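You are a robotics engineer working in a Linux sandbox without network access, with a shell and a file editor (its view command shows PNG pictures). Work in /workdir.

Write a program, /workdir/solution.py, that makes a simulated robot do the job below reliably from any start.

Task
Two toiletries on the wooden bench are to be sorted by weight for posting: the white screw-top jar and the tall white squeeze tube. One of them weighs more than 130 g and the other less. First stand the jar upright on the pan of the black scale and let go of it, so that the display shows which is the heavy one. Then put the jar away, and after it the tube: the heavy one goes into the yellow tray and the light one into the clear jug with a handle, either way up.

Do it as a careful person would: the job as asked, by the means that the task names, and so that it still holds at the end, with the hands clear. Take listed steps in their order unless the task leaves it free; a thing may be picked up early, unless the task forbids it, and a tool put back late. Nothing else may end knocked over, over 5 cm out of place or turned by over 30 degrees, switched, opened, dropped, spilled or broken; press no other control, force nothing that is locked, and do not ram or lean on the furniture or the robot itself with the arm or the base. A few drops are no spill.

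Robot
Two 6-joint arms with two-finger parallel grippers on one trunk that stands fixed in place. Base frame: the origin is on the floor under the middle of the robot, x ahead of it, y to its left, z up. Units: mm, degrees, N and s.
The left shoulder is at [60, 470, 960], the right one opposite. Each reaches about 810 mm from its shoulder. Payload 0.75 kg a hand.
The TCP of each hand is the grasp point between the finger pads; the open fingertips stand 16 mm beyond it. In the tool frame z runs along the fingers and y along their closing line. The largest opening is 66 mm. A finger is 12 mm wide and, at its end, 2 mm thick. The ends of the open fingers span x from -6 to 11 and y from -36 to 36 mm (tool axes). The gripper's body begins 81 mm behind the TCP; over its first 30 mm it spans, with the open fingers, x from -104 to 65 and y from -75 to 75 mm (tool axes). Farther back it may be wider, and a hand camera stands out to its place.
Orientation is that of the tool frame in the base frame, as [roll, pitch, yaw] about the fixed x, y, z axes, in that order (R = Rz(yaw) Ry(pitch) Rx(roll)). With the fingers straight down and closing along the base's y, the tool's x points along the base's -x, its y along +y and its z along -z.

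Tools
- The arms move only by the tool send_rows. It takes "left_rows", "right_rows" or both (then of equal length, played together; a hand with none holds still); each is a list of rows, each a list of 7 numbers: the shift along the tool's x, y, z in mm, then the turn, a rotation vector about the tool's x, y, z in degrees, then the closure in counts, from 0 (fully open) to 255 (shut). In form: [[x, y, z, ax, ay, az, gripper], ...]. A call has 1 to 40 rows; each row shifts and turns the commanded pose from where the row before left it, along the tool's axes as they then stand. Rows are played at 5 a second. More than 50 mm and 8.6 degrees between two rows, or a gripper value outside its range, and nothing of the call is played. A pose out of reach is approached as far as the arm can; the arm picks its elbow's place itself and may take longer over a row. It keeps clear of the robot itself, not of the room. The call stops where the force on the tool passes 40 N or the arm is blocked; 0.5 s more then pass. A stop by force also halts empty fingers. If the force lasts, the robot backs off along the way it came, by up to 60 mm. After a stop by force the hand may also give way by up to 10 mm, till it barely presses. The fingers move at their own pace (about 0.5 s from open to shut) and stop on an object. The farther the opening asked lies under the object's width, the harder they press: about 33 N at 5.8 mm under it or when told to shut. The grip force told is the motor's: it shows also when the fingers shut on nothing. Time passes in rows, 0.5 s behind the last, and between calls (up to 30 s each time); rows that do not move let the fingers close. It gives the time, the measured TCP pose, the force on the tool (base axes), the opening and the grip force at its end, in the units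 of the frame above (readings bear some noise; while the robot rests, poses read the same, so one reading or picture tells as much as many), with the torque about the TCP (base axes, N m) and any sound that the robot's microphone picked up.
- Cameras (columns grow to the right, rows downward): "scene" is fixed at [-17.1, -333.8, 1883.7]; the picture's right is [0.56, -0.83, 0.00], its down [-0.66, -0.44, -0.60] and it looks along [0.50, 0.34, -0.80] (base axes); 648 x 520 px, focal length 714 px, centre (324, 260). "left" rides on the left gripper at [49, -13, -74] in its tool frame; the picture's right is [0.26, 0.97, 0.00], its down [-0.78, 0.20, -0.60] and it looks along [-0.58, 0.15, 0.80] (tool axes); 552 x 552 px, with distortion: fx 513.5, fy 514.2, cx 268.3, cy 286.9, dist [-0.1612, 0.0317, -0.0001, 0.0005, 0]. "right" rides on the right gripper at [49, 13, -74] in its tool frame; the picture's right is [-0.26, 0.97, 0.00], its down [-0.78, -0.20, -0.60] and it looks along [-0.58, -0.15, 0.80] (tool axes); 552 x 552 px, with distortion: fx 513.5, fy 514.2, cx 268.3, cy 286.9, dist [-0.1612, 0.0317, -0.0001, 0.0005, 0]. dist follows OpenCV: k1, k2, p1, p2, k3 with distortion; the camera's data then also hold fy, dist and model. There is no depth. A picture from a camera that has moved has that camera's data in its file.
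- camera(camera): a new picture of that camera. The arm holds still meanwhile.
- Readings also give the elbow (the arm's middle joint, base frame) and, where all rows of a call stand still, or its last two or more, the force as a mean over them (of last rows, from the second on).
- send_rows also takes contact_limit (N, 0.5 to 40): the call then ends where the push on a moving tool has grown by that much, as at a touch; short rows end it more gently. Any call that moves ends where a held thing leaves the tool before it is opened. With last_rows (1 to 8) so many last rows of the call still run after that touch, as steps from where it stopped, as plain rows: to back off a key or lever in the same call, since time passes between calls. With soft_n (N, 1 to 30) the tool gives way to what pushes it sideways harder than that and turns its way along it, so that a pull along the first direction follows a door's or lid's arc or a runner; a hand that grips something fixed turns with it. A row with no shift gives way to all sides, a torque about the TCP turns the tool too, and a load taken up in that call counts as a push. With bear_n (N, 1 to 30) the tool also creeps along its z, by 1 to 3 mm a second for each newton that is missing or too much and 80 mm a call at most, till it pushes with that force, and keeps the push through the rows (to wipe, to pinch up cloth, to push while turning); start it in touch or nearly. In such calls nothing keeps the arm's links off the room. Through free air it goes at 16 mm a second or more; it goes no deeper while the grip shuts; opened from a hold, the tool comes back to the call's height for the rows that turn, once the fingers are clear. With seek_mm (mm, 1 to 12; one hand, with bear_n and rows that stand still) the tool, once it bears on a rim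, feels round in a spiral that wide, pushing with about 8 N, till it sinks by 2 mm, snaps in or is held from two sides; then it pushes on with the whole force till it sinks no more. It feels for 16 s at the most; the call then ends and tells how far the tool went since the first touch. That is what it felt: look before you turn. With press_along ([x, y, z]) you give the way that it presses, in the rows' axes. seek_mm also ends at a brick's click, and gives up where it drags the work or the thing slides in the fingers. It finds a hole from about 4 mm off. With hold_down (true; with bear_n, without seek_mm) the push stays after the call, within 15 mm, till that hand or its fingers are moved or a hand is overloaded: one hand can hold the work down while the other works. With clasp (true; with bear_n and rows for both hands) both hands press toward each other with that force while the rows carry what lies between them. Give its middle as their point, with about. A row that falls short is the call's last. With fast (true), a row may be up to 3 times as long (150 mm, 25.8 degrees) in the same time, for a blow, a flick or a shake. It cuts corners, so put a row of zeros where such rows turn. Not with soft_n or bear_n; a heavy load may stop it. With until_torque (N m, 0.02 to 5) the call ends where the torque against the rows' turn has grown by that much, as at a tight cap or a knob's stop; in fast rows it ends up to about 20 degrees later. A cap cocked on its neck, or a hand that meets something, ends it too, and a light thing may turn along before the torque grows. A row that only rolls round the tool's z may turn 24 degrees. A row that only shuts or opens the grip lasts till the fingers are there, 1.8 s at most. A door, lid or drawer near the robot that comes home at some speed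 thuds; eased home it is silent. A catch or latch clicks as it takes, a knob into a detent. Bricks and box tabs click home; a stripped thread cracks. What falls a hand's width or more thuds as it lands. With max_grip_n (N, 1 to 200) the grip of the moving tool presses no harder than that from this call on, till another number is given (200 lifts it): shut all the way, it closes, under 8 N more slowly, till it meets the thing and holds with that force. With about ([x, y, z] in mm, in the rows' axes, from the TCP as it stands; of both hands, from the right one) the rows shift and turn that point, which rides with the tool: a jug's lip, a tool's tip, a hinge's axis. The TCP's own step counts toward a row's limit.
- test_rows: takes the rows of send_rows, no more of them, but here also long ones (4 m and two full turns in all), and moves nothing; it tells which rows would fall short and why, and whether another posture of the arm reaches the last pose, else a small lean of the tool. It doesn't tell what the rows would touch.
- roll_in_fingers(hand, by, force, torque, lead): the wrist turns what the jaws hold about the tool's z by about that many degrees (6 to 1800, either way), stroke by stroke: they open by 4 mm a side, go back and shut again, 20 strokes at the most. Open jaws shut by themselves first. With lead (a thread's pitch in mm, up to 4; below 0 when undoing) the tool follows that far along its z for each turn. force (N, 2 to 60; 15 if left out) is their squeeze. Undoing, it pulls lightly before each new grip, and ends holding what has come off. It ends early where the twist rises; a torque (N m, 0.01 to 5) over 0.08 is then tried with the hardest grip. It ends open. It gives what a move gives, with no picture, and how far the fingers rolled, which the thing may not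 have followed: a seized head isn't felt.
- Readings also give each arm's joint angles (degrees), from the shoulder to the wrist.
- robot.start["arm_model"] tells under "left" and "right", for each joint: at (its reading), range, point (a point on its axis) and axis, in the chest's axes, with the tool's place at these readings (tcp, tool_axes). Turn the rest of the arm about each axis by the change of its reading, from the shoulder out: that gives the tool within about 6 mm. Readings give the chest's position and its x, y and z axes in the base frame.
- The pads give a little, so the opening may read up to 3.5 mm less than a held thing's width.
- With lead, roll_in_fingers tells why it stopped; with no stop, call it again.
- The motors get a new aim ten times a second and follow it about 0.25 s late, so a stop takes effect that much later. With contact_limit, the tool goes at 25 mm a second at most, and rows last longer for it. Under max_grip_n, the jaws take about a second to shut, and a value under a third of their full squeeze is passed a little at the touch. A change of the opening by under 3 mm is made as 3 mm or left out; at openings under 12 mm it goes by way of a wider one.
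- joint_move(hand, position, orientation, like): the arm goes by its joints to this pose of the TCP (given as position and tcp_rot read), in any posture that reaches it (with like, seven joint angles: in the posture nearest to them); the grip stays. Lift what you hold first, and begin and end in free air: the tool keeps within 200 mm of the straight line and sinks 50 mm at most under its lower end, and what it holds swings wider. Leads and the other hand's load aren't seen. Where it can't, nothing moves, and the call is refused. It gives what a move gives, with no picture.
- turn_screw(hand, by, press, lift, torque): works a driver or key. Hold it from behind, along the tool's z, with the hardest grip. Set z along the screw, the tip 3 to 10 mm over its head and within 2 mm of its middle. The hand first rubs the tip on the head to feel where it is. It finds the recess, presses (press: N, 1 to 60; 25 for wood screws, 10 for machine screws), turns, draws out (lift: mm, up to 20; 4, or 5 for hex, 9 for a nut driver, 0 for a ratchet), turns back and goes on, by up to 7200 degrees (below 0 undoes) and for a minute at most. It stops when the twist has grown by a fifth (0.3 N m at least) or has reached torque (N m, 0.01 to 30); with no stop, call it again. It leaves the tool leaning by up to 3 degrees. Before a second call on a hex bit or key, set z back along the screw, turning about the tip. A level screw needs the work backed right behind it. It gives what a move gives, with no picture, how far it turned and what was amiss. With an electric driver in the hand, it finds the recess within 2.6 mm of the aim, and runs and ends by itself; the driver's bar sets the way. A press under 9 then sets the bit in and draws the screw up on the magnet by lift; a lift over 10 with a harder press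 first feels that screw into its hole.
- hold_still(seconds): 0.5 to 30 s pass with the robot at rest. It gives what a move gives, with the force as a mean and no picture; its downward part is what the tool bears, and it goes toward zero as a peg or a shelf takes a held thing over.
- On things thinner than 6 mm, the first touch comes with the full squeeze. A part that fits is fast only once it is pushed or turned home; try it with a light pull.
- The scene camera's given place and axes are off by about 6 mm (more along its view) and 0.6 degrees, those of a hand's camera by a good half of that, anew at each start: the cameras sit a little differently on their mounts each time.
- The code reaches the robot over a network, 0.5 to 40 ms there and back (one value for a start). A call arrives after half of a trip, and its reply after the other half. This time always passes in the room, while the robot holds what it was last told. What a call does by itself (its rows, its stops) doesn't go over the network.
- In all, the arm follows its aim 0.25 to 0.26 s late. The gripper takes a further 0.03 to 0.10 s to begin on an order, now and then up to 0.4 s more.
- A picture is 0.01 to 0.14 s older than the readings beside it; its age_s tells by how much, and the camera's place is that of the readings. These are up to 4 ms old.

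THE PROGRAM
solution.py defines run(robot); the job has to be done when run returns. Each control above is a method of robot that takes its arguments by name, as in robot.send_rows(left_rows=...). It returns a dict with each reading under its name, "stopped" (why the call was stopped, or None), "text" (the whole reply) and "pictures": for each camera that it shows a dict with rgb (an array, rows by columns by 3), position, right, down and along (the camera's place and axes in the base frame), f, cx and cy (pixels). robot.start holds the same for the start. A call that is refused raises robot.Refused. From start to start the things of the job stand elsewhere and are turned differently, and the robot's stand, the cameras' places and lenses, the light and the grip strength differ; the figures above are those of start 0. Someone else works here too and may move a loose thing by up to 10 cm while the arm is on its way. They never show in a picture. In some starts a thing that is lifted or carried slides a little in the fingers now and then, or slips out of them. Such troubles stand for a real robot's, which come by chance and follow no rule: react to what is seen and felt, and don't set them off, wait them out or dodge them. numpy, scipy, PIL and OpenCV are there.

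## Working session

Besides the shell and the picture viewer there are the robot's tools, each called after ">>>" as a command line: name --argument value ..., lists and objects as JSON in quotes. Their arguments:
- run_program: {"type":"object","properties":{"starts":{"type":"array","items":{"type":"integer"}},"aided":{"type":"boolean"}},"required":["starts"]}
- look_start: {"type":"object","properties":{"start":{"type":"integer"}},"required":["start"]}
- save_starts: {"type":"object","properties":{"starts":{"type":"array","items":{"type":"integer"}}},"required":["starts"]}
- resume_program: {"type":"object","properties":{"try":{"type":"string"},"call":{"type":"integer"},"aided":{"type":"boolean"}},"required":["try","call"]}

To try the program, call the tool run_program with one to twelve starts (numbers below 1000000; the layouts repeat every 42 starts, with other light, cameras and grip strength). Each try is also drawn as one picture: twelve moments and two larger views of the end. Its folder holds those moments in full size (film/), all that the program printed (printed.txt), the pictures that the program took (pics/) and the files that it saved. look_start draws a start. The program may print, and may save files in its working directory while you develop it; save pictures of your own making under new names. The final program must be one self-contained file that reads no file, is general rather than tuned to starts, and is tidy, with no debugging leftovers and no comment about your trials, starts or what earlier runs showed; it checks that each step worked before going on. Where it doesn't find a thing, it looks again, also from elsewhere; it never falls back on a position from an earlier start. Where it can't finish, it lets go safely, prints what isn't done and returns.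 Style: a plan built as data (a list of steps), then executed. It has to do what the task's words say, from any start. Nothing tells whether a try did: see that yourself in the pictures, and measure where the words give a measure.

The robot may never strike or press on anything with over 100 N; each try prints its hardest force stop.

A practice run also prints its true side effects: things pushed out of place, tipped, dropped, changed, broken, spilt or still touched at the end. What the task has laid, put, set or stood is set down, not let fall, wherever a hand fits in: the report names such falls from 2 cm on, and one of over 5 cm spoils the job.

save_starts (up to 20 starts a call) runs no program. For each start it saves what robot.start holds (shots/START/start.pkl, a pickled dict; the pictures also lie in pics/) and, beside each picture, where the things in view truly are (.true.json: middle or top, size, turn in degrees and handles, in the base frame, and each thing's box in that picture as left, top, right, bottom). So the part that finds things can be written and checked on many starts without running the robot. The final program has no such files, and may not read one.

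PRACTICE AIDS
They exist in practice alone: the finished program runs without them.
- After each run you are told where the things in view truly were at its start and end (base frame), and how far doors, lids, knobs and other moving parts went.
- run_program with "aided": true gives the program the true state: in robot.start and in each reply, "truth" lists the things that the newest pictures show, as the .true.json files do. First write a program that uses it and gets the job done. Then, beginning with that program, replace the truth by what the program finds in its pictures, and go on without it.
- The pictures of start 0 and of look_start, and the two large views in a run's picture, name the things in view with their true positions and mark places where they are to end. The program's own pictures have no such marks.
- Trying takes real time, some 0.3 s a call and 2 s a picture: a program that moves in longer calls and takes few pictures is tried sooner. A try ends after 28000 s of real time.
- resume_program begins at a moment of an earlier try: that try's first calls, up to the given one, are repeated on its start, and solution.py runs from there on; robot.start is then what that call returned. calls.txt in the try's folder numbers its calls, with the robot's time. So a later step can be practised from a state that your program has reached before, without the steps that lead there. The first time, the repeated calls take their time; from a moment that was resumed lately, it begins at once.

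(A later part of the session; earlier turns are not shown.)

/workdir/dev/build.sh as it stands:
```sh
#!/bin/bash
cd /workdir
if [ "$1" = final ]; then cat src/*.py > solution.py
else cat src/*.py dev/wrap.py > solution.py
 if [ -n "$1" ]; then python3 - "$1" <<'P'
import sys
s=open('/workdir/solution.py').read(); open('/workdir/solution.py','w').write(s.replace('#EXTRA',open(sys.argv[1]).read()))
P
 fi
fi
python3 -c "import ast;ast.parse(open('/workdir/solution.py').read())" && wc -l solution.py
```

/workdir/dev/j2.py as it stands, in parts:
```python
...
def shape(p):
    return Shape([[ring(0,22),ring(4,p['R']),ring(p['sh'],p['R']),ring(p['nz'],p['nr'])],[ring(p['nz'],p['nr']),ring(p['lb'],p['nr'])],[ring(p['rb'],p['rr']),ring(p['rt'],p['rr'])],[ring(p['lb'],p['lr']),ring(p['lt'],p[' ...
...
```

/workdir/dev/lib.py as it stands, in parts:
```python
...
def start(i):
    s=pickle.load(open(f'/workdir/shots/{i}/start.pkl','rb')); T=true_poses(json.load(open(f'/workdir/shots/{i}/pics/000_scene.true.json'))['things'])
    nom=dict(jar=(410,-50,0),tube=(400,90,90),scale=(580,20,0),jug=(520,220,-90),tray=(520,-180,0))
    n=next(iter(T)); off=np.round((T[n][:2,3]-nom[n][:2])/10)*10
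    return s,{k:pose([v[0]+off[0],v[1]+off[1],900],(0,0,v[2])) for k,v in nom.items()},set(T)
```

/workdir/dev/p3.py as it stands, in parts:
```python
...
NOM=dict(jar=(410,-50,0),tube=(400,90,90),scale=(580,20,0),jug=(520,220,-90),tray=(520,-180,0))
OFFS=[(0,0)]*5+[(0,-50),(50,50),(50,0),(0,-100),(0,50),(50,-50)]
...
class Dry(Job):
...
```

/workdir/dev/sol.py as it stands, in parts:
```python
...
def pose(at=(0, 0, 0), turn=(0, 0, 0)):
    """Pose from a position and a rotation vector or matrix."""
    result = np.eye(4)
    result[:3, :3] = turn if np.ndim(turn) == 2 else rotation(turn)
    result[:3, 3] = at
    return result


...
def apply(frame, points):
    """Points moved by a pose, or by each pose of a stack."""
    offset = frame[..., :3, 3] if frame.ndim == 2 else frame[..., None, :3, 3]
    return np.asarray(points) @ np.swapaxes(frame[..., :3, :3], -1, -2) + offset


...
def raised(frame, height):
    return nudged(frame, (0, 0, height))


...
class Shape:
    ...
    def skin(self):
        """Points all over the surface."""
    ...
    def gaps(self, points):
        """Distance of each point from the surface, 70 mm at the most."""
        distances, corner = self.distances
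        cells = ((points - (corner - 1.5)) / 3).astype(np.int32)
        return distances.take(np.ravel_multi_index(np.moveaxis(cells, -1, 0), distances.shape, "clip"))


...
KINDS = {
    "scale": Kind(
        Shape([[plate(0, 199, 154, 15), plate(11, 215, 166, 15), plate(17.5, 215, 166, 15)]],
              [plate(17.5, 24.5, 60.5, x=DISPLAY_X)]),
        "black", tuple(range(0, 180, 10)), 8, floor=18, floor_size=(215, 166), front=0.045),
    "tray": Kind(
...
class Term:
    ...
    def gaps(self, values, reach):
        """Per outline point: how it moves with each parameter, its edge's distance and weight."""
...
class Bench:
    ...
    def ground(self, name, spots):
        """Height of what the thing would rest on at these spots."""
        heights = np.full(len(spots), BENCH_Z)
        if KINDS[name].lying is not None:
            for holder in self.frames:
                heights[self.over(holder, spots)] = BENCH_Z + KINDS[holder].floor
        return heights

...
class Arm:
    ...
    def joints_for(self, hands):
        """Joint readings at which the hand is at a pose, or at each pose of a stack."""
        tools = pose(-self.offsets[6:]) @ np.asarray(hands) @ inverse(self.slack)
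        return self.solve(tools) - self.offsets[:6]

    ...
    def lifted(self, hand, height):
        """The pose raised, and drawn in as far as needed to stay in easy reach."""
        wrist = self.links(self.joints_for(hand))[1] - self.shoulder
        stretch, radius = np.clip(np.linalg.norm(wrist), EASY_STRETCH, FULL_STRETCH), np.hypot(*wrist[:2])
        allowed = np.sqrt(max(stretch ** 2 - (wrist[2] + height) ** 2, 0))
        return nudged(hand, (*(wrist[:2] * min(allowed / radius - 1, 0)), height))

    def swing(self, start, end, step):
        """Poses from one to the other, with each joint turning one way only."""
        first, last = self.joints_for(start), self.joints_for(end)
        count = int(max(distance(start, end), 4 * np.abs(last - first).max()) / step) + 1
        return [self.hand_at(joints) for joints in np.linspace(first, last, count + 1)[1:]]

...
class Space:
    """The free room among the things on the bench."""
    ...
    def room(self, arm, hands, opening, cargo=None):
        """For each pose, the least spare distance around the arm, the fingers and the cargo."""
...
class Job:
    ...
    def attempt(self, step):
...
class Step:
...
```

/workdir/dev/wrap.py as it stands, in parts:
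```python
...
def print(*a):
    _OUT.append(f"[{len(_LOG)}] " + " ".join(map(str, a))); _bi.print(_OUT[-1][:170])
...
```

```bash
cd /workdir && cat src/45_display.py src/50_arm.py; cat dev/x4.py; cat dev/wrap.py; cat dev/p3.py
```

```text
# ---------------------------------------------------------------- the scale's display

LETTERING = {"012345": """
...+###++.. ....+##+... ...+####+.. ...+###++.. ......+##+. ..#######+.
..+######+. ..+####+... ..#######+. .+#######+. .....+###+. .+########.
.+###++##+. .+#####+... .+##+++###. .###+++###. ....+####+. .+##+......
.+##+..+##. .+#++##+... .+##...+##+ .##+...###. ....#####+. .+##+......
.###...+##+ ....+##+... .......+##+ .......+##. ...+##+##+. .+##+......
.###...+##+ ....+##+... ......+###. ......+##+. ..+##++##+. .+######+..
.###...+##+ ....+##+... ......###+. ....+###+.. ..##+.+##+. .+########.
.###...+##+ ....+##+... ....+###+.. ....####+.. .+##..+##+. .+##+++###+
.###...+##+ ....+##+... ...+###+... .....++###. +##+..+##+. .......+##+
.###...+##+ ....+##+... ..+###+.... .......+##+ +###++####+ .......+###
.###...+##+ ....+##+... ..###+..... ++++...+##+ +########## .+++...+###
.+##+..###. ....+##+... .+##+...... +###+..+##+ .++++++##++ .###+..+##+
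..#######+. .++#######+ +#########+ .+########. ......+##+. .+########.
..+#####+.. .+######### +#########+ ..#######+. ......+##+. ..+######+.
....++++... ..+++++++++ .+++++++++. ...+++++... .......++.. ...+++++...
""", "6789g": """
...+####+.. .+########+ ...+####+.. ...+###+... ...........
..+######+. .#########+ .+#######+. .+#######+. ...........
.+###++###. .++++++###+ .+##+.+###+ .+##+++##+. ...........
.+##+..+++. .......##+. .###...+##+ .###...+##. ...++++.+++
.###....... ......+##.. .###+..+##+ +##+...+##+ .+########+
.##+++#++.. .....+##+.. .+##+++###. +##+...+##+ .+###++###+
+########+. .....###... ..+######.. .###+..###+ +###...+##+
+####++###+ ....+##+... ..+######+. .+########+ +##+...+##+
+###...+##+ ....###.... .+##+..+##+ ..+#######+ +##+...+##+
+###...+##+ ...+##+.... +###...+##+ ...+++.+##+ +##+...+##+
.###...+##+ ...+##+.... +##+...+##+ .......+##+ +##+...+##+
.+##+..+##+ ...###+.... .###...+##+ .+##+.+###. +###+..###+
.+########. ...###..... .+###++###+ .+#######+. .+########+
..+######+. ..+###..... ..+######+. ..+#####+.. ..+####+##+
....++++... ...+++..... ...+++++... ...++++.... ...+++.+##+
........... ........... ........... ........... .+++...+##+
........... ........... ........... ........... .+##+++###+
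........... ........... ........... ........... ..#######+.
........... ........... ........... ........... ...++++++..
"""}
DISPLAY_HALF = (10, 27.5)
DISPLAY_SLACK = 6


def glyph(letter):
    """Ink of one letter of the display, at two pixels to the mm."""
    letters = next(key for key in LETTERING if letter in key)
    rows = [row.split()[letters.index(letter)] for row in LETTERING[letters].strip().splitlines()]
    ink = np.zeros((19, 11), np.float32)
    ink[:len(rows)] = [[".+#".index(mark) / 2 for mark in row] for row in rows]
    return cv2.resize(ink, None, fx=2, fy=2)


@lru_cache(maxsize=None)
def display_faces():
    """The display's ink for each weight from 0 to 999 g."""
    glyphs = {letter: glyph(letter) for letter in "0123456789g"}
    glyphs[" "] = np.zeros((38, 12), np.float32)
    height, width = (round(4 * half) for half in DISPLAY_HALF)
    faces = []
    for grams in range(1000):
        text = np.hstack([glyphs[letter] for letter in f"{grams} g"])
        wide, tall = (1.025, 1.0) if grams > 99 else (1.1, 1.07)
        placing = np.array([[wide, 0, (width - wide * text.shape[1]) / 2],
                            [0, tall, (height - tall * text.shape[0]) / 2]])
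        faces.append(cv2.warpAffine(text, placing, (width, height)))
    return faces


def standardised(images):
    """The images as unit vectors, less their slow changes of brightness."""
    rows = np.array([(image - cv2.blur(image, (31, 31))).ravel() for image in images])
    rows -= rows.mean(1, keepdims=True)
    return rows / (np.linalg.norm(rows, axis=1, keepdims=True) + 1e-6)


def read_display(view, scale, free):
    """The grams shown, or None unless it is clear on which side of the limit they are."""
    height, width = display_faces()[0].shape
    down, right = np.mgrid[:height + 2 * DISPLAY_SLACK, :width + 2 * DISPLAY_SLACK] / 2
    face = np.dstack([DISPLAY_X + down.mean() - down, right.mean() - right,
                      np.full(down.shape, KINDS["scale"].floor)])
    pixels = view.project(apply(inverse(view.camera) @ scale, face))
    if sample(free, pixels).mean() < 0.97:
        return None
    light = sample(view.rgb.mean(2), pixels)
    blur_x, blur_y = (0.8 / np.linalg.norm(np.diff(pixels, axis=axis), axis=2).mean() for axis in (1, 0))
    faces = [cv2.GaussianBlur(ink, (0, 0), blur_x, sigmaY=blur_y) for ink in display_faces()]
    known = standardised(faces)
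    corners = list(np.ndindex(2 * DISPLAY_SLACK + 1, 2 * DISPLAY_SLACK + 1))
    matches = known @ standardised(-light[y:y + height, x:x + width] for y, x in corners).T
    rough, corner = np.unravel_index(matches.argmax(), matches.shape)
    warp = np.float32([[1, 0, corners[corner][1]], [0, 1, corners[corner][0]]])
    try:
        warp = cv2.findTransformECC(faces[rough], -light, warp, cv2.MOTION_AFFINE)[1]
    except cv2.error:
        return None
    aligned = cv2.warpAffine(-light, warp, (width, height), borderMode=cv2.BORDER_REPLICATE,
                             flags=cv2.INTER_LINEAR | cv2.WARP_INVERSE_MAP)
    matches = known @ standardised([aligned])[0]
    grams = int(matches.argmax())
    rivals = (np.arange(len(known)) > LIMIT_G) != (grams > LIMIT_G)
    # 1 if the picture differs from a rival just as the best match does, 0 if it is halfway.
    lead = (matches[grams] - matches[rivals]) / (1 - known[rivals] @ known[grams])
    # A number whose first digit is washed out would seem to stand off the middle.
    middle = np.array([width / 2, height / 2])
    is_centred = np.abs(warp @ (*middle, 1) - middle - DISPLAY_SLACK).max() < DISPLAY_SLACK
    is_clear = is_centred and matches[grams] > 0.87 and lead.min() > 0.55
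    return grams if is_clear else None


# ---------------------------------------------------------------- the arms

UPPER_ARM, FOREARM, WRIST = 305.9, 300.0, 199.8
# Waist, shoulder, elbow, forearm roll, wrist bend, hand roll. The elbow stays bent,
# since near full stretch the joints' friction reads as a large force on the tool.
JOINT_RANGES = np.array([(-120, -60, 29, -135, 9, -165), (120, 78, 135, 135, 121, 165)])
EASY_STRETCH, FULL_STRETCH = 560, 582
PARK_JOINTS = np.array([65, -8, 80, 0, 108, 0])
# Offsets: of each joint from its reading, then of the scene camera's frame from the base's.
OFFSET_VARIANCE = np.diag(np.array([1.3, 0.8, 0.8, 2.8, 2.3, 1.8, 12, 12, 1.5]) ** 2)
LOOK_SPREADS = np.array([3, 3, 2, 0.5, 0.5, 0.5])


def facing(heading, tilt):
    """Tool axes with the fingers tilted from straight down toward a heading."""
    return rotation((0, 0, heading)) @ rotation((0, 180 - tilt, 0))


def joint_lag(joints, forward, loaded):
    """How far each joint rests from its command, after turning forward or back."""
    shoulder, forearm, hand = np.radians(np.cumsum(joints[[1, 2, 4]]))
    elbow_lever = FOREARM * np.sin(forearm) + WRIST * np.sin(hand)
    levers = np.array([0, UPPER_ARM * np.sin(shoulder) + elbow_lever, elbow_lever, 0, 0, 0]) / 500
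    lag = np.where(forward, (-0.22, -0.15, -0.5, -0.4, -0.2, -0.4), (0.22, 0, 0.65, 0.4, 0.5, 0.4))
    lag[1] += 0 if forward[1] else 2.3 * levers[1]
    return lag + 0.25 * levers * loaded


class Arm:
    """One arm. `hand` is where the tool truly is: its reading, set right by the camera.

    The pictures teach it the offsets; `slack` is what these leave over at the last look.
    """

    def __init__(self, robot, side):
        self.robot, self.side = robot, side
        self.shoulder = SHOULDERS[side]
        self.park_joints = PARK_JOINTS * (np.sign(self.shoulder[1]), 1, 1, 1, 1, 1)
        self.offsets, self.variance, self.slack = np.zeros(9), OFFSET_VARIANCE, np.eye(4)
        self.closure, self.cargo, self.in_hand, self.pad_give = 0, None, None, 0
        self.forward = np.ones(6, bool)
        self.learned_lag = np.zeros((2, 6))
        self.take_readings(robot.start)
        self.command = self.reading
        view = View(robot.start["pictures"][side])
        self.given_mount = inverse(self.reading) @ view.camera
        self.mount = self.fit_mount(view)

    def take_readings(self, reply):
        turn = Rotation.from_euler("xyz", reply[f"{self.side}_tcp_rot"], degrees=True)
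        self.reading = pose(reply[f"{self.side}_position"], turn.as_matrix())
        self.opening = reply[f"{self.side}_opening"]

    def fit_mount(self, view):
        """The camera's place on the hand, from where the fingers show in its picture."""
        def mount(x):
            return self.given_mount @ pose(x[:3], x[3:])
        term = Term(view, fingers(self.opening, False), lambda x: inverse(mount(x)), view.free)
        return mount(fit([term], (3, 3, 3, 0.35, 0.35, 0.35), (40, 30, 20, 12, 8, 5, 3)))

    def solve(self, tools):
        """Joint angles at which the motors read a pose, or each pose of a stack."""
        x, y, z = np.moveaxis(tools[..., :3, 3] - WRIST * tools[..., :3, 2] - self.shoulder, -1, 0)
        cosine = (x * x + y * y + z * z - UPPER_ARM ** 2 - FOREARM ** 2) / (2 * UPPER_ARM * FOREARM)
        waist, elbow = np.arctan2(y, x), np.arccos(np.clip(cosine, -1, 1))
        shoulder = np.arctan2(np.hypot(x, y), z) - np.arctan2(
            FOREARM * np.sin(elbow), UPPER_ARM + FOREARM * np.cos(elbow))
        forearm = Rotation.from_euler("ZY", np.stack([waist, shoulder + elbow], -1)).as_matrix()
        wrist = np.swapaxes(forearm, -1, -2) @ tools[..., :3, :3]
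        return np.degrees(np.stack([
            waist, shoulder, elbow, np.arctan2(wrist[..., 1, 2], wrist[..., 0, 2]),
            np.arccos(np.clip(wrist[..., 2, 2], -1, 1)),
            np.arctan2(wrist[..., 2, 1], -wrist[..., 2, 0])], -1))

    def links(self, joints):
        """The elbow, the wrist and the tool's pose as the motors would read them."""
        upper = rotation((0, 0, joints[0])) @ rotation((0, joints[1], 0))
        lower = upper @ rotation((0, joints[2], 0))
        tool = lower @ Rotation.from_euler("ZYZ", joints[3:], degrees=True).as_matrix()
        elbow = self.shoulder + UPPER_ARM * upper[:, 2]
        wrist = elbow + FOREARM * lower[:, 2]
        return elbow, wrist, pose(wrist + WRIST * tool[:, 2], tool)

    @property
    def joints(self):
        return self.solve(self.reading)

    def modelled(self, joints, offsets):
        return pose(offsets[6:]) @ self.links(joints + offsets[:6])[2]

    def hand_at(self, joints):
        return self.modelled(joints, self.offsets) @ self.slack

    @property
    def hand(self):
        return self.hand_at(self.joints)

    def joints_for(self, hands):
        """Joint readings at which the hand is at a pose, or at each pose of a stack."""
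        tools = pose(-self.offsets[6:]) @ np.asarray(hands) @ inverse(self.slack)
        return self.solve(tools) - self.offsets[:6]

    def slopes(self):
        """How the hand's pose changes with each offset."""
        here = self.modelled(self.joints, self.offsets)
        return np.column_stack([difference(here, self.modelled(self.joints, self.offsets + step)) / 0.1
                                for step in 0.1 * np.eye(len(self.offsets))])

    def doubt(self):
        """By how much the hand may be shifted and turned from where it is thought to be."""
        slopes = self.slopes()
        return np.sqrt(np.diag(slopes @ self.variance @ slopes.T) + LOOK_SPREADS ** 2)

    def learn(self, hand):
        """Update the offsets from the pose that a picture shows, as a Kalman filter does."""
        slopes = self.slopes()
        gain = self.variance @ slopes.T @ np.linalg.inv(
            slopes @ self.variance @ slopes.T + np.diag(LOOK_SPREADS ** 2))
        self.offsets = self.offsets + gain @ difference(self.modelled(self.joints, self.offsets), hand)
        self.variance = self.variance - gain @ slopes @ self.variance + 0.003 * OFFSET_VARIANCE
        self.slack = inverse(self.modelled(self.joints, self.offsets)) @ hand

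    def forearms(self, hands):
        """Points along the forearm for each pose of a stack."""
        waist, shoulder = np.radians(self.joints_for(hands)[:, :2]).T
        upward = np.c_[np.sin(shoulder) * np.cos(waist), np.sin(shoulder) * np.sin(waist),
                       np.cos(shoulder)]
        elbows = self.shoulder + self.offsets[6:] + UPPER_ARM * upward
        return np.linspace(elbows, hands[:, :3, 3] - WRIST * hands[:, :3, 2], 12, axis=1)

    def strain(self, hands):
        """A cost for each pose that grows toward the joints' limits and is infinite beyond."""
        joints = self.joints_for(hands)
        cost = ((np.maximum(50 - joints[..., 2], 0) / 6) ** 2
                + (np.maximum(22 - joints[..., 4], 0) / 10) ** 2
                + (joints[..., 3] / 90) ** 2 + (joints[..., 5] / 90) ** 2)
        is_within = ((joints > JOINT_RANGES[0]) & (joints < JOINT_RANGES[1])).all(-1)
        return np.where(is_within, cost, np.inf)

    def heading_to(self, point):
        return np.degrees(np.arctan2(point[1] - self.shoulder[1], point[0] - self.shoulder[0]))

    def lifted(self, hand, height):
        """The pose raised, and drawn in as far as needed to stay in easy reach."""
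        wrist = self.links(self.joints_for(hand))[1] - self.shoulder
        stretch, radius = np.clip(np.linalg.norm(wrist), EASY_STRETCH, FULL_STRETCH), np.hypot(*wrist[:2])
        allowed = np.sqrt(max(stretch ** 2 - (wrist[2] + height) ** 2, 0))
        return nudged(hand, (*(wrist[:2] * min(allowed / radius - 1, 0)), height))

    def swing(self, start, end, step):
        """Poses from one to the other, with each joint turning one way only."""
        first, last = self.joints_for(start), self.joints_for(end)
        count = int(max(distance(start, end), 4 * np.abs(last - first).max()) / step) + 1
        return [self.hand_at(joints) for joints in np.linspace(first, last, count + 1)[1:]]

    def rows_to(self, goal):
        """The rows that take the commanded pose to the goal; they must be sent next."""
        rows = []
        for command in between(self.command, goal, 45, 8):
            step = inverse(self.command) @ command
            rows.append([*step[:3, 3].tolist(), *rotation_vector(step).tolist(), self.closure])
            self.command = command
        return rows

    def send(self, rows):
        for first in range(0, len(rows), 40):
            reply = self.robot.send_rows(**{f"{self.side}_rows": rows[first:first + 40]})
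            self.take_readings(reply)
            if reply["stopped"]:
                self.command = self.reading
                raise Setback(f"the {self.side} arm {reply['stopped']}")

    def follow(self, hands, learn=True):
        """Move through the poses, commanding each joint ahead by its lag."""
        rows = []
        start = turning_points = self.joints
        for joints in self.joints_for(hands):
            advance = np.where(self.forward, 1, -1) * (joints - turning_points)
            self.forward = self.forward ^ (advance < -0.3)
            turning_points = np.where((advance > 0) | (advance < -0.3), joints, turning_points)
            lag = joint_lag(joints, self.forward, self.cargo is not None)
            lag += self.learned_lag[self.forward.astype(int), range(6)]
            rows += self.rows_to(self.links(joints - lag)[2])
        self.send(rows)
        if learn:
            error = (self.joints - joints) * (np.abs(turning_points - start) > 0.1)
            self.learned_lag[self.forward.astype(int), range(6)] += 0.9 * error
            self.learned_lag = np.clip(self.learned_lag, -1.5, 1.5)

    def go_straight(self, goal, step, tolerance=None):
        """Move along a line; with a tolerance, make up for what is still missing."""
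        self.follow(between(self.hand, goal, step, 3))
        for _ in range(3):
            if tolerance is None or miss(self.hand, goal) < tolerance:
                break
            self.follow([goal])

    def sink_onto(self, goal):
        """Go down in small steps until what the hand holds is borne, near the goal's height.

        The hand then stays behind its command. Friction does the same for a few steps,
        so it takes a longer stall to count where the hand is still too high.
        """
        commands, above = [self.command] * 2, self.hand[2, 3] - goal[2, 3]
        for height in np.arange(above - 4, -32, -4):
            self.follow([raised(goal, height)], learn=False)
            before, above = above, self.hand[2, 3] - goal[2, 3]
            if before - above < 1.5 and above - height > (8 if above < 4 else 24):
                self.send(self.rows_to(commands[-2]))
                return
            commands.append(self.command)
        raise Setback(f"nothing bears the {self.cargo}")

    def set_opening(self, opening):
        self.closure = round(255 * (1 - opening / FULL_OPENING))
        self.send([[0] * 6 + [self.closure]] * 2)

    def hide_in(self, scene, free, margin, with_cargo=True):
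        """Blank the arm out of the scene picture's free pixels."""
        elbow, wrist, _ = self.links(self.joints + self.offsets[:6])
        links = Shape([rod(self.shoulder, elbow, 60), rod(elbow, wrist, ARM_RADIUS)])
        scene.cover(free, links, pose(self.offsets[6:]), margin)
        scene.cover(free, PALM, self.hand, margin)
        scene.cover(free, fingers(round(self.opening)), self.hand, margin)
        if self.cargo and with_cargo:
            scene.cover(free, KINDS[self.cargo].shape, self.hand @ self.in_hand, margin)


# slip test: the held thing falls out once, somewhere on a carry, and the program is not told
_follow = Arm.follow
_drops = []
_carries = []
def _slipping(self, hands, learn=True):
    names = [f.name for f in _tb.extract_stack()]
    rng = np.random.default_rng(int(self.robot.start["pictures"]["scene"]["rgb"].astype(int).sum()))
    which = rng.choice(_WHICH); share = rng.uniform(0.15, 0.95)
    if self.cargo and not _drops and "set_down" in names and "travel" in names:
        _carries.append(1)
        if len(_carries) == which:
            _drops.append(1); k = max(1, int(share * len(hands)))
            _follow(self, hands[:k], False)
            print("DROP", self.cargo, (self.hand @ self.in_hand)[:3, 3].round())
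            self.set_opening(min(66, self.opening + 16)); self.set_opening(0)
            hands = hands[k - 1:]
    return _follow(self, hands, learn)
Arm.follow = _slipping
_WHICH = [3]


# ======== development wrapper
import pickle as _pk, time as _time, traceback as _tb, copy as _cp, builtins as _bi
_LOG = []
_OUT = []
def print(*a):
    _OUT.append(f"[{len(_LOG)}] " + " ".join(map(str, a))); _bi.print(_OUT[-1][:170])
class _Proxy:
    def __init__(s, r):
        s.r = r; s.start = r.start; s.Refused = r.Refused; s.job = None
    def _state(s):
        j = s.job
        if j is None: return None
        return dict(frames=_cp.deepcopy(j.bench.frames), arms={a.side: dict(hand=a.hand, reading=a.reading, offsets=a.offsets.copy(), slack=a.slack.copy(), trace=getattr(a,'trace',None), mount=a.mount, given=a.given_mount, cargo=a.cargo, in_hand=a.in_hand, opening=a.opening, command=a.command, forward=a.forward.copy(), lag=a.learned_lag.copy()) for a in j.arms})
    def _call(s, name, k):
        st = s._state(); where = [f.name for f in _tb.extract_stack()[:-2]]; where = where[where.index("attempt") + 1:] if "attempt" in where else where[-3:]
        o = getattr(s.r, name)(**k)
        lite = dict(o); lite["pictures"] = {c: {a: b for a, b in p.items() if a != "rgb"} for c, p in o.get("pictures", {}).items()}
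        _LOG.append(dict(name=name, args=k, reply=lite, state=st, where=where, cpu=_time.process_time()))
        return o
    def send_rows(s, **k): return s._call("send_rows", k)
    def camera(s, **k): return s._call("camera", k)
_run = run
_init = Job.__init__
def _job_init(self, robot):
    _init(self, robot); robot.job = self
Job.__init__ = _job_init
#EXTRA
def run(robot):
    p = _Proxy(robot)
    try: _run(p)
    except Exception: print("CRASH", _tb.format_exc()[-400:]); _bi.print(_tb.format_exc()[-600:])
    _pk.dump(dict(start=robot.start, log=_LOG, out=_OUT, end=p._state()), open("log.pkl", "wb"))
"""dry run of the real Job with perfect perception and a thing moved by up to 10 cm"""
from lib import *
import multiprocessing as mp, io, contextlib
cv2.setNumThreads(1)
S0=pickle.load(open('/workdir/shots/1/start.pkl','rb'))
NOM=dict(jar=(410,-50,0),tube=(400,90,90),scale=(580,20,0),jug=(520,220,-90),tray=(520,-180,0))
OFFS=[(0,0)]*5+[(0,-50),(50,50),(50,0),(0,-100),(0,50),(50,-50)]
class Rob:
    start=S0; Refused=KeyError
class Dry(Job):
    def __init__(s,frames):
        super().__init__(Rob); s.bench.frames=dict(frames); s.bench.first_frames=dict(frames); s.notes=[]; s.minel=99; s.minroom=99
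        for a in s.arms:
            def follow(hands,learn=True,a=a):
                s.minel=min(s.minel,a.joints_for(hands)[:,2].min()); a.reading=a.links(a.joints_for(hands[-1]))[2]
            a.follow=follow
            def so(o,a=a):
                a.closure=round(255*(1-o/66)); a.opening=o if o else s.grasp.hold.width-2
            a.set_opening=so
            a.sink_onto=lambda g,a=a:a.follow([g])
    def look_at_scene(s): return {}
    def look_from_hand(s,arm,target=None): return None
    def survey(s):
        for a in s.arms: s.park(a)
    def aim(s,arm,name,c): return s.bench.frames[name]@s.grasp.on_thing
    def grip(s,arm,name):
        s.notes.append(f"{name[0]}{arm.side[0]}{s.grasp.hold.tips:.0f}c{s.grasp.cost:.0f}"); 
        s.taken_from=arm.hand,s.bench.middle(name); ih=inverse(arm.hand)@s.bench.frames[name]; arm.opening=pinched_width(name,ih)-2; arm.closure=255
        arm.cargo,arm.in_hand,arm.pad_give=name,ih,2; del s.bench.frames[name]
    def read_scale(s):
        d=apply(s.bench.frames['scale'],(DISPLAY_X,0,18))
        if not any(next(vantages(s.bench,a,'scale',d,260),None) is not None for a in s.arms): raise Setback('no vantage')
        return 161
def case(seed):
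    rng=np.random.default_rng(seed); off=OFFS[rng.integers(len(OFFS))]
    F={k:pose([v[0]+off[0],v[1]+off[1],900],(0,0,v[2])) for k,v in NOM.items()}
    n=list(NOM)[seed%5]; b=Bench(); b.frames=F
    for _ in range(200):
        a=rng.uniform(0,2*np.pi); d=rng.uniform(50,100)*np.array([np.cos(a),np.sin(a),0]); f=nudged(F[n],d,(0,0,rng.uniform(-10,10)))
        p=apply(f,KINDS[n].shape.skin[::3])
        if b.gaps(p,n).min()>8 and p[:,0].min()>300+off[0]: break
    else: return None
    J=Dry(F); J.bench.frames[n]=f; out=io.StringIO(); t=time.process_time(); ok=True
    with contextlib.redirect_stdout(out):
        for st in PLAN:
            if not J.attempt(st): ok=False; break
    sb=[l[11:] for l in out.getvalue().splitlines() if l.startswith('Setback')]
    return seed,ok,off,n,d[:2].round(),J.notes[:8],round(J.minel),sb[:1],len(sb),round(time.process_time()-t)
if __name__=='__main__':
    import sol; sol.TRIES_PER_STEP=2
    seeds=range(int(sys.argv[1]),int(sys.argv[2])) if len(sys.argv)==3 else list(map(int,sys.argv[2:]))
    with mp.Pool(2) as P: R=[r for r in P.map(case,seeds,1) if r]
    print(len(R),'ok',sum(r[1] for r in R))
    for r in R:
        if not r[1] or r[8] or len(r[5])>3 or r[6]<33 or max(int(x.split('c')[1]) for x in r[5])>22: print(*r)
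```

```bash
cd /workdir/dev && cat lib.py | head -40; cat > p4.py <<'E'
"""dry run of the real Job with a fallen thing"""
from p3 import *
def case(seed):
    rng=np.random.default_rng(seed); off=OFFS[rng.integers(len(OFFS))]
    F={k:pose([v[0]+off[0],v[1]+off[1],900],(0,0,v[2])) for k,v in NOM.items()}
    n=WHAT; J=Dry(F); b=J.bench
    if n=='tube':
        b.frames['jar']=raised(F['tray'],4); ends=F['tube'][:2,3],F['jug'][:2,3]; holder='jug'
    else:
        holder=('scale','tray')[seed%2]; ends=(F['jar'][:2,3],F['scale'][:2,3]) if holder=='scale' else (F['scale'][:2,3],F['tray'][:2,3])
    del b.frames[n]
    for _ in range(400):
        c=ends[0]+rng.uniform(0,1)*(ends[1]-ends[0])+rng.normal(0,50,2); yaw=rng.uniform(0,360)
        f=pose([*c,900],(0,0,yaw))@KINDS[n].lying
        f=raised(f,b.ground(n,c[None])[0]-900)
        p=apply(f,KINDS[n].shape.skin[::3]); p=p[p[:,2]>p[:,2].min()+8]
        if b.gaps(p,n).min()>2 and p[:,0].min()>280+off[0]: break
    else: return None
    b.frames[n]=f; out=io.StringIO(); t=time.process_time()
    with contextlib.redirect_stdout(out):
        ok=J.attempt(Step('x','put',(n,holder)))
    sb=[l[16:] for l in out.getvalue().splitlines() if l.startswith('Setback')]
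    return seed,ok,off,holder,c.round(),round(yaw),round(f[2,3]),J.notes[:8],round(J.minel),sb[:1],len(sb),round(time.process_time()-t)
WHAT=sys.argv[1]
if __name__=='__main__':
    import sol; sol.TRIES_PER_STEP=2
    seeds=range(int(sys.argv[2]),int(sys.argv[3])) if len(sys.argv)==4 else list(map(int,sys.argv[3:]))
    with mp.Pool(2) as P: R=[r for r in P.map(case,seeds,1) if r]
    print(len(R),'ok',sum(r[1] for r in R))
    for r in R: print(*r)
E
cd /workdir && dev/build.sh && cd dev && time python3 p4.py tube 0 40
```

```text
import glob,pickle,json,sys,time,numpy as np,cv2
sys.path.insert(0,'/workdir/dev')
from mont import mont
from v0 import true_poses
np.set_printoptions(precision=2,suppress=True,linewidth=200)
src=''.join(open(f).read() for f in sorted(glob.glob('/workdir/src/*.py')))
open('/workdir/dev/sol.py','w').write(src)
from sol import *
def draw(im,view,shape,frame,col=(255,0,0),step=4,k=1):
    for u in view.outline(shape,inverse(view.camera)@frame,step)[1]:
        if np.abs(u).max()<5000: cv2.circle(im,tuple(int(v) for v in np.round((u+0.5)*k-0.5)),1 if k>1 else 0,col,-1)
def start(i):
    s=pickle.load(open(f'/workdir/shots/{i}/start.pkl','rb')); T=true_poses(json.load(open(f'/workdir/shots/{i}/pics/000_scene.true.json'))['things'])
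    nom=dict(jar=(410,-50,0),tube=(400,90,90),scale=(580,20,0),jug=(520,220,-90),tray=(520,-180,0))
    n=next(iter(T)); off=np.round((T[n][:2,3]-nom[n][:2])/10)*10
    return s,{k:pose([v[0]+off[0],v[1]+off[1],900],(0,0,v[2])) for k,v in nom.items()},set(T)
1784 solution.pymultiprocessing.pool.RemoteTraceback: 
"""
Traceback (most recent call last):
  File "/workdir/dev/p4.py", line 21, in case
    ok=J.attempt(Step('x','put',(n,holder)))
  File "/workdir/dev/sol.py", line 1705, in attempt
    getattr(self, step.action)(*step.things)
    ~~~~~~~~~~~~~~~~~~~~~~~~~~^^^^^^^^^^^^^^
  File "/workdir/dev/sol.py", line 1667, in put
    self.pick(self.plan_grasp(name), name)
    ~~~~~~~~~^^^^^^^^^^^^^^^^^^^^^^^^^^^^^
  File "/workdir/dev/sol.py", line 1550, in pick
    self.bench.frames[name] = self.bench.end_for_end(view, name, self.bench.frames[name]).frame
                              ~~~~~~~~~~~~~~~~~~~~~~^^^^^^^^^^^^^^^^^^^^^^^^^^^^^^^^^^^^^
  File "/workdir/dev/sol.py", line 606, in end_for_end
    return best_of(self.refine(view, name, pose(middle + shift * along, (0, 0, yaw)) @ pose(-middle) @ frame)
  File "/workdir/dev/sol.py", line 504, in best_of
    return max(sightings, key=lambda s: s.score, default=Sighting(None, 0, 0, 0))
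  File "/workdir/dev/sol.py", line 606, in <genexpr>
    return best_of(self.refine(view, name, pose(middle + shift * along, (0, 0, yaw)) @ pose(-middle) @ frame)
                   ~~~~~~~~~~~^^^^^^^^^^^^^^^^^^^^^^^^^^^^^^^^^^^^^^^^^^^^^^^^^^^^^^^^^^^^^^^^^^^^^^^^^^^^^^^
  File "/workdir/dev/sol.py", line 590, in refine
    shape, to_camera = KINDS[name].shape, inverse(view.camera)
                                                  ^^^^^^^^^^^
AttributeError: 'NoneType' object has no attribute 'camera'
"""

The above exception was the direct cause of the following exception:

Traceback (most recent call last):
  File "/workdir/dev/p4.py", line 28, in <module>
    with mp.Pool(2) as P: R=[r for r in P.map(case,seeds,1) if r]
                                        ~~~~~^^^^^^^^^^^^^^
AttributeError: 'NoneType' object has no attribute 'camera'

real	0m22.072s
user	0m40.628s
sys	0m0.887s
```

```bash
cd /workdir/dev && sed -i 's/^    del b.frames\[n\]/    del b.frames[n]; b.end_for_end=lambda v,n,f:Sighting(f,1,1,1)/' p4.py && time python3 p4.py tube 0 40
```

```text
40 ok 29
0 True (0, 50) jug [382. 174.] 222 917 ['tl108c25'] 45 [] 0 2
1 True (0, -50) jug [405.  71.] 119 917 ['tl108c29'] 50 [] 0 1
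2 False (0, 50) jug [455. 160.] 245 917 [] 80 ['no hand can get at the tube'] 2 5
3 True (0, -100) jug [351.  35.] 264 917 ['tl144c13'] 44 [] 0 1
4 False (50, 0) jug [464. 146.] 314 917 ['tl144c15'] 80 ['the left arm finds no free way'] 2 1
5 False (50, 0) jug [468. 101.] 18 917 ['tl144c12'] 62 ['the left arm finds no free way'] 2 1
6 True (0, 0) jug [451. 215.] 67 917 ['tl144c16'] 35 ['the left arm finds no free way'] 1 1
7 True (50, -50) jug [450.  79.] 78 917 ['tr144c18', 'tl144c6'] 45 [] 0 2
8 True (50, 0) jug [500. 201.] 313 917 ['tl144c14'] 45 [] 0 1
9 True (0, 0) jug [352. 160.] 258 917 ['tl144c12'] 45 [] 0 1
10 True (0, -100) jug [386.  30.] 185 917 ['tl108c26'] 45 [] 0 1
11 False (0, 0) jug [553. 166.] 239 917 [] 80 ['no hand can get at the tube'] 2 4
12 False (50, 50) jug [446. 104.] 323 917 ['tl144c15'] 80 ['the left arm finds no free way'] 2 1
13 True (0, 50) jug [488. 172.] 186 917 ['tl108c27'] 45 [] 0 1
14 True (0, 0) jug [365.  -9.] 231 917 ['tr85c18', 'tl126c1'] 45 [] 0 2
15 True (50, -50) jug [494.  99.] 165 917 ['tl108c27'] 45 [] 0 1
16 True (0, -50) jug [430.  25.] 67 917 ['tr144c18', 'tl128c5'] 45 [] 0 2
17 True (0, -100) jug [392. -52.] 77 917 ['tr144c14', 'tl128c5'] 49 [] 0 2
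18 False (0, 50) jug [369. 209.] 327 917 ['tl144c15'] 80 ['the left arm finds no free way'] 2 1
19 True (50, 50) jug [466. 109.] 280 917 ['tl144c19'] 45 [] 0 1
20 True (0, 50) jug [363. 104.] 250 917 ['tl144c21'] 45 [] 0 1
21 True (0, 0) jug [383. 253.] 227 917 ['tl108c25'] 45 [] 0 1
22 True (0, -100) jug [359. -15.] 165 917 ['tl108c27'] 45 [] 0 1
23 True (0, 0) jug [474.  57.] 235 935 ['tl108c35'] 45 ['the left arm finds no free way'] 1 1
24 True (0, 0) jug [390. 133.] 203 917 ['tl108c26'] 45 [] 0 1
25 True (0, -50) jug [373. -74.] 1 917 ['tl144c20'] 33 [] 0 1
26 True (0, 50) jug [424. 198.] 346 917 ['tl144c13'] 59 ['the left arm finds no free way'] 1 1
27 True (0, 0) jug [486.  77.] 335 935 ['tl144c8'] 45 [] 0 0
28 True (50, 0) jug [544.  59.] 64 935 ['tl144c33'] 38 [] 0 1
29 True (50, -50) jug [461.  28.] 354 917 ['tl144c13'] 45 [] 0 1
30 True (0, 0) jug [403. 135.] 282 917 ['tl144c14'] 45 [] 0 1
31 False (50, 50) jug [502. 146.] 264 917 [] 80 ['no hand can get at the tube'] 2 4
32 False (0, 50) jug [601. 290.] 299 917 [] 80 ['no hand can get at the tube'] 2 3
33 True (0, 50) jug [438. 218.] 73 917 ['tl144c15'] 42 ['the left arm finds no free way'] 1 1
34 False (0, 0) jug [633. 227.] 174 917 [] 80 ['no hand can get at the tube'] 2 3
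35 True (0, 0) jug [395. 102.] 94 917 ['tl108c27'] 45 [] 0 2
36 True (0, 0) jug [474. 158.] 331 917 ['tl144c14'] 53 [] 0 1
37 True (0, 0) jug [414. 209.] 115 917 ['tl108c27'] 68 [] 0 1
38 False (0, 0) jug [427. 171.] 158 917 ['tl108c28'] 80 ['the left arm finds no free way'] 2 1
39 False (50, -50) jug [566. 238.] 339 917 [] 80 ['no hand can get at the tube'] 2 2
real	0m32.532s
user	1m1.394s
sys	0m0.862s
```

```bash
cd /workdir/dev && cat > p5.py <<'E'
import sys; sys.argv=['x','tube']+sys.argv[1:]
from p4 import *
import sol
_r=Space.route
def route(s,arm,goal,step,cargo=None):
    try: return _r(s,arm,goal,step,cargo)
    except Setback:
        e=sys.stderr; start=arm.hand
        print('start',start[:3,3],arm.joints,'goal',goal[:3,3],arm.joints_for(goal),'cargo',cargo is not None,s.room(arm,(start,goal),arm.opening,cargo),file=e)
        for rise in (0,45,110,200):
            lv=max(start[2,3],goal[2,3])+rise
            c=[arm.lifted(x,lv-x[2,3]) for x in (start,goal)]
            print('  ',rise,arm.joints_for(c[0]).round(),arm.joints_for(c[1]).round(),s.room(arm,arm.swing(*c,12),arm.opening,cargo).min(),file=e)
        raise
Space.route=route
sol.TRIES_PER_STEP=1
for k in sys.argv[2:]: print(case(int(k)))
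E
python3 p5.py 4 5 12 18 38 6 23
```

```text
(4, False, (50, 0), 'jug', array([464., 146.]), 314, 917, ['tl144c15'], 80, ['the left arm finds no free way'], 1, 1)
(5, False, (50, 0), 'jug', array([468., 101.]), 18, 917, ['tl144c12'], 62, ['the left arm finds no free way'], 1, 1)
(12, False, (50, 50), 'jug', array([446., 104.]), 323, 917, ['tl144c15'], 80, ['the left arm finds no free way'], 1, 1)
(18, False, (0, 50), 'jug', array([369., 209.]), 327, 917, ['tl144c15'], 80, ['the left arm finds no free way'], 1, 1)
(38, False, (0, 0), 'jug', array([427., 171.]), 158, 917, ['tl108c28'], 80, ['the left arm finds no free way'], 1, 1)
(6, False, (0, 0), 'jug', array([451., 215.]), 67, 917, ['tl144c16'], 35, ['the left arm finds no free way'], 1, 1)
(23, False, (0, 0), 'jug', array([474.,  57.]), 235, 935, ['tl108c35'], 45, ['the left arm finds no free way'], 1, 1)start [419.74 192.56 951.31] [ -34.77   14.52  103.55  -13.94   28.18 -158.25] goal [ 564.69  223.06 1205.73] [-24.6   24.05  47.52  -4.84  58.64   6.  ] cargo True [12. 35.]
   0 [ -35.   12.   57.   -7.   77. -169.] [-25.  24.  48.  -5.  59.   6.] 24.73863410949707
   45 [ -35.   14.   45.   -7.   87. -170.] [-25.  19.  45.  -5.  66.   5.] 35.0
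   110 [ -35.   -0.   45.   -7.  101. -172.] [-25.   8.  45.  -4.  77.   4.] 35.0
   200 [  0.   0.   0. -46. 145. 180.] [-146.  -18.   37.   99.  136.  -25.] 35.0
start [407.38  81.31 951.31] [-60.64  39.94  65.44  36.5   70.71  90.58] goal [ 564.69  223.06 1205.73] [-24.6   24.05  47.52  -4.84  58.64   6.  ] cargo True [ 9.95 35.  ]
   0 [-61.  21.  45.  35. 103. 114.] [-25.  24.  48.  -5.  59.   6.] 19.209373474121094
   45 [-61.  14.  45.  36. 109. 118.] [-25.  19.  45.  -5.  66.   5.] 35.0
   110 [-61.  -0.  45.  40. 120. 127.] [-25.   8.  45.  -4.  77.   4.] 35.0
   200 [ -53.    0.    0.   71.  145. -180.] [-90. -18.  37.  49. 119. -19.] 35.0
start [394.19 143.69 950.98] [-46.95  15.31 104.92  17.4   21.06 156.3 ] goal [ 564.68  271.93 1207.27] [-21.93  23.28  45.72   1.49  66.03  -1.97] cargo True [12. 35.]
   0 [-47.  11.  60.   7.  70. 170.] [-22.  23.  46.   1.  66.  -2.] 34.597686767578125
   45 [-47.  15.  45.   6.  80. 172.] [-22.  17.  45.   1.  73.  -2.] 35.0
   110 [-47.   2.  45.   6.  93. 173.] [-22.   5.  45.   1.  85.  -1.] 35.0
   200 [   0.   -8.   16.  -33.  134. -173.] [ 135.  -14.   27. -147.  147.   11.] 35.0
start [313.76 245.19 950.98] [-46.48  -7.83 129.84  24.69  20.47 146.56] goal [ 514.68  271.93 1207.27] [-24.95  13.04  59.39   3.93  62.73  -5.31] cargo True [28.36 35.  ]
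   0 [-46. -13.  83.   9.  71. 167.] [-25.  13.  59.   4.  63.  -5.] 34.20526123046875
   45 [-46. -10.  71.   9.  79. 168.] [-25.  17.  45.   4.  73.  -5.] 35.0
   110 [-46.  -1.  48.   8.  94. 170.] [-25.   5.  45.   4.  85.  -4.] 35.0
   200 [180.  -8.  16. 140. 146. 172.] [ 117.  -14.   27. -124.  144.   16.] 35.0
start [394.54 184.86 947.39] [-45.61  14.83 101.97  19.29  36.84 143.86] goal [ 513.01  228.33 1166.13] [-17.01   9.83  82.25 -51.34  39.2   59.43] cargo True [ 4.24 35.  ]
   0 [-46.  11.  64.  12.  78. 157.] [-17.  10.  82. -51.  39.  59.] 35.0
   45 [-46.  14.  51.  11.  87. 159.] [-17.  10.  73. -44.  45.  50.] 35.0
   110 [-46.   7.  45.  12. 100. 162.] [-17.  13.  57. -37.  55.  38.] 35.0
   200 [  63.  -17.   34.  -60.  145. -149.] [-17.   7.  45. -32.  71.  27.] 35.0
start [427.04 159.7  951.81] [-49.27  44.76  53.73  22.28  92.96  62.56] goal [ 514.69  224.45 1202.3 ] [-22.63   9.75  72.45 -23.05  41.32  26.61] cargo True [ 3. 35.]
   0 [-49.  19.  45.  27. 125.  78.] [-23.  10.  72. -23.  41.  27.] 6.0
   45 [-49.  11.  45.  30. 132.  83.] [-23.  12.  61. -20.  50.  22.] 35.0
   110 [-49.  -4.  45.  40. 144.  96.] [-23.  14.  45. -17.  63.  17.] 35.0
   200 [ 63.   0.   0.   4. 155. 180.] [-23.  -8.  45. -15.  84.  10.] 35.0
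start [449.52  31.64 963.94] [-60.95  50.77  47.02  41.9   73.13  48.95] goal [ 513.01  228.33 1166.13] [-17.01   9.83  82.25 -51.34  39.2   59.43] cargo True [ 3. 35.]
   0 [-61.  28.  45.  40.  92.  65.] [-17.  10.  82. -51.  39.  59.] 0.0
   45 [-61.  22.  45.  40.  97.  69.] [-17.  10.  73. -44.  45.  50.] 35.0
   110 [-61.  12.  45.  41. 105.  76.] [-17.  13.  57. -37.  55.  38.] 35.0
   200 [-61. -15.  45.  50. 123.  96.] [-17.   7.  45. -32.  71.  27.] 35.0
```

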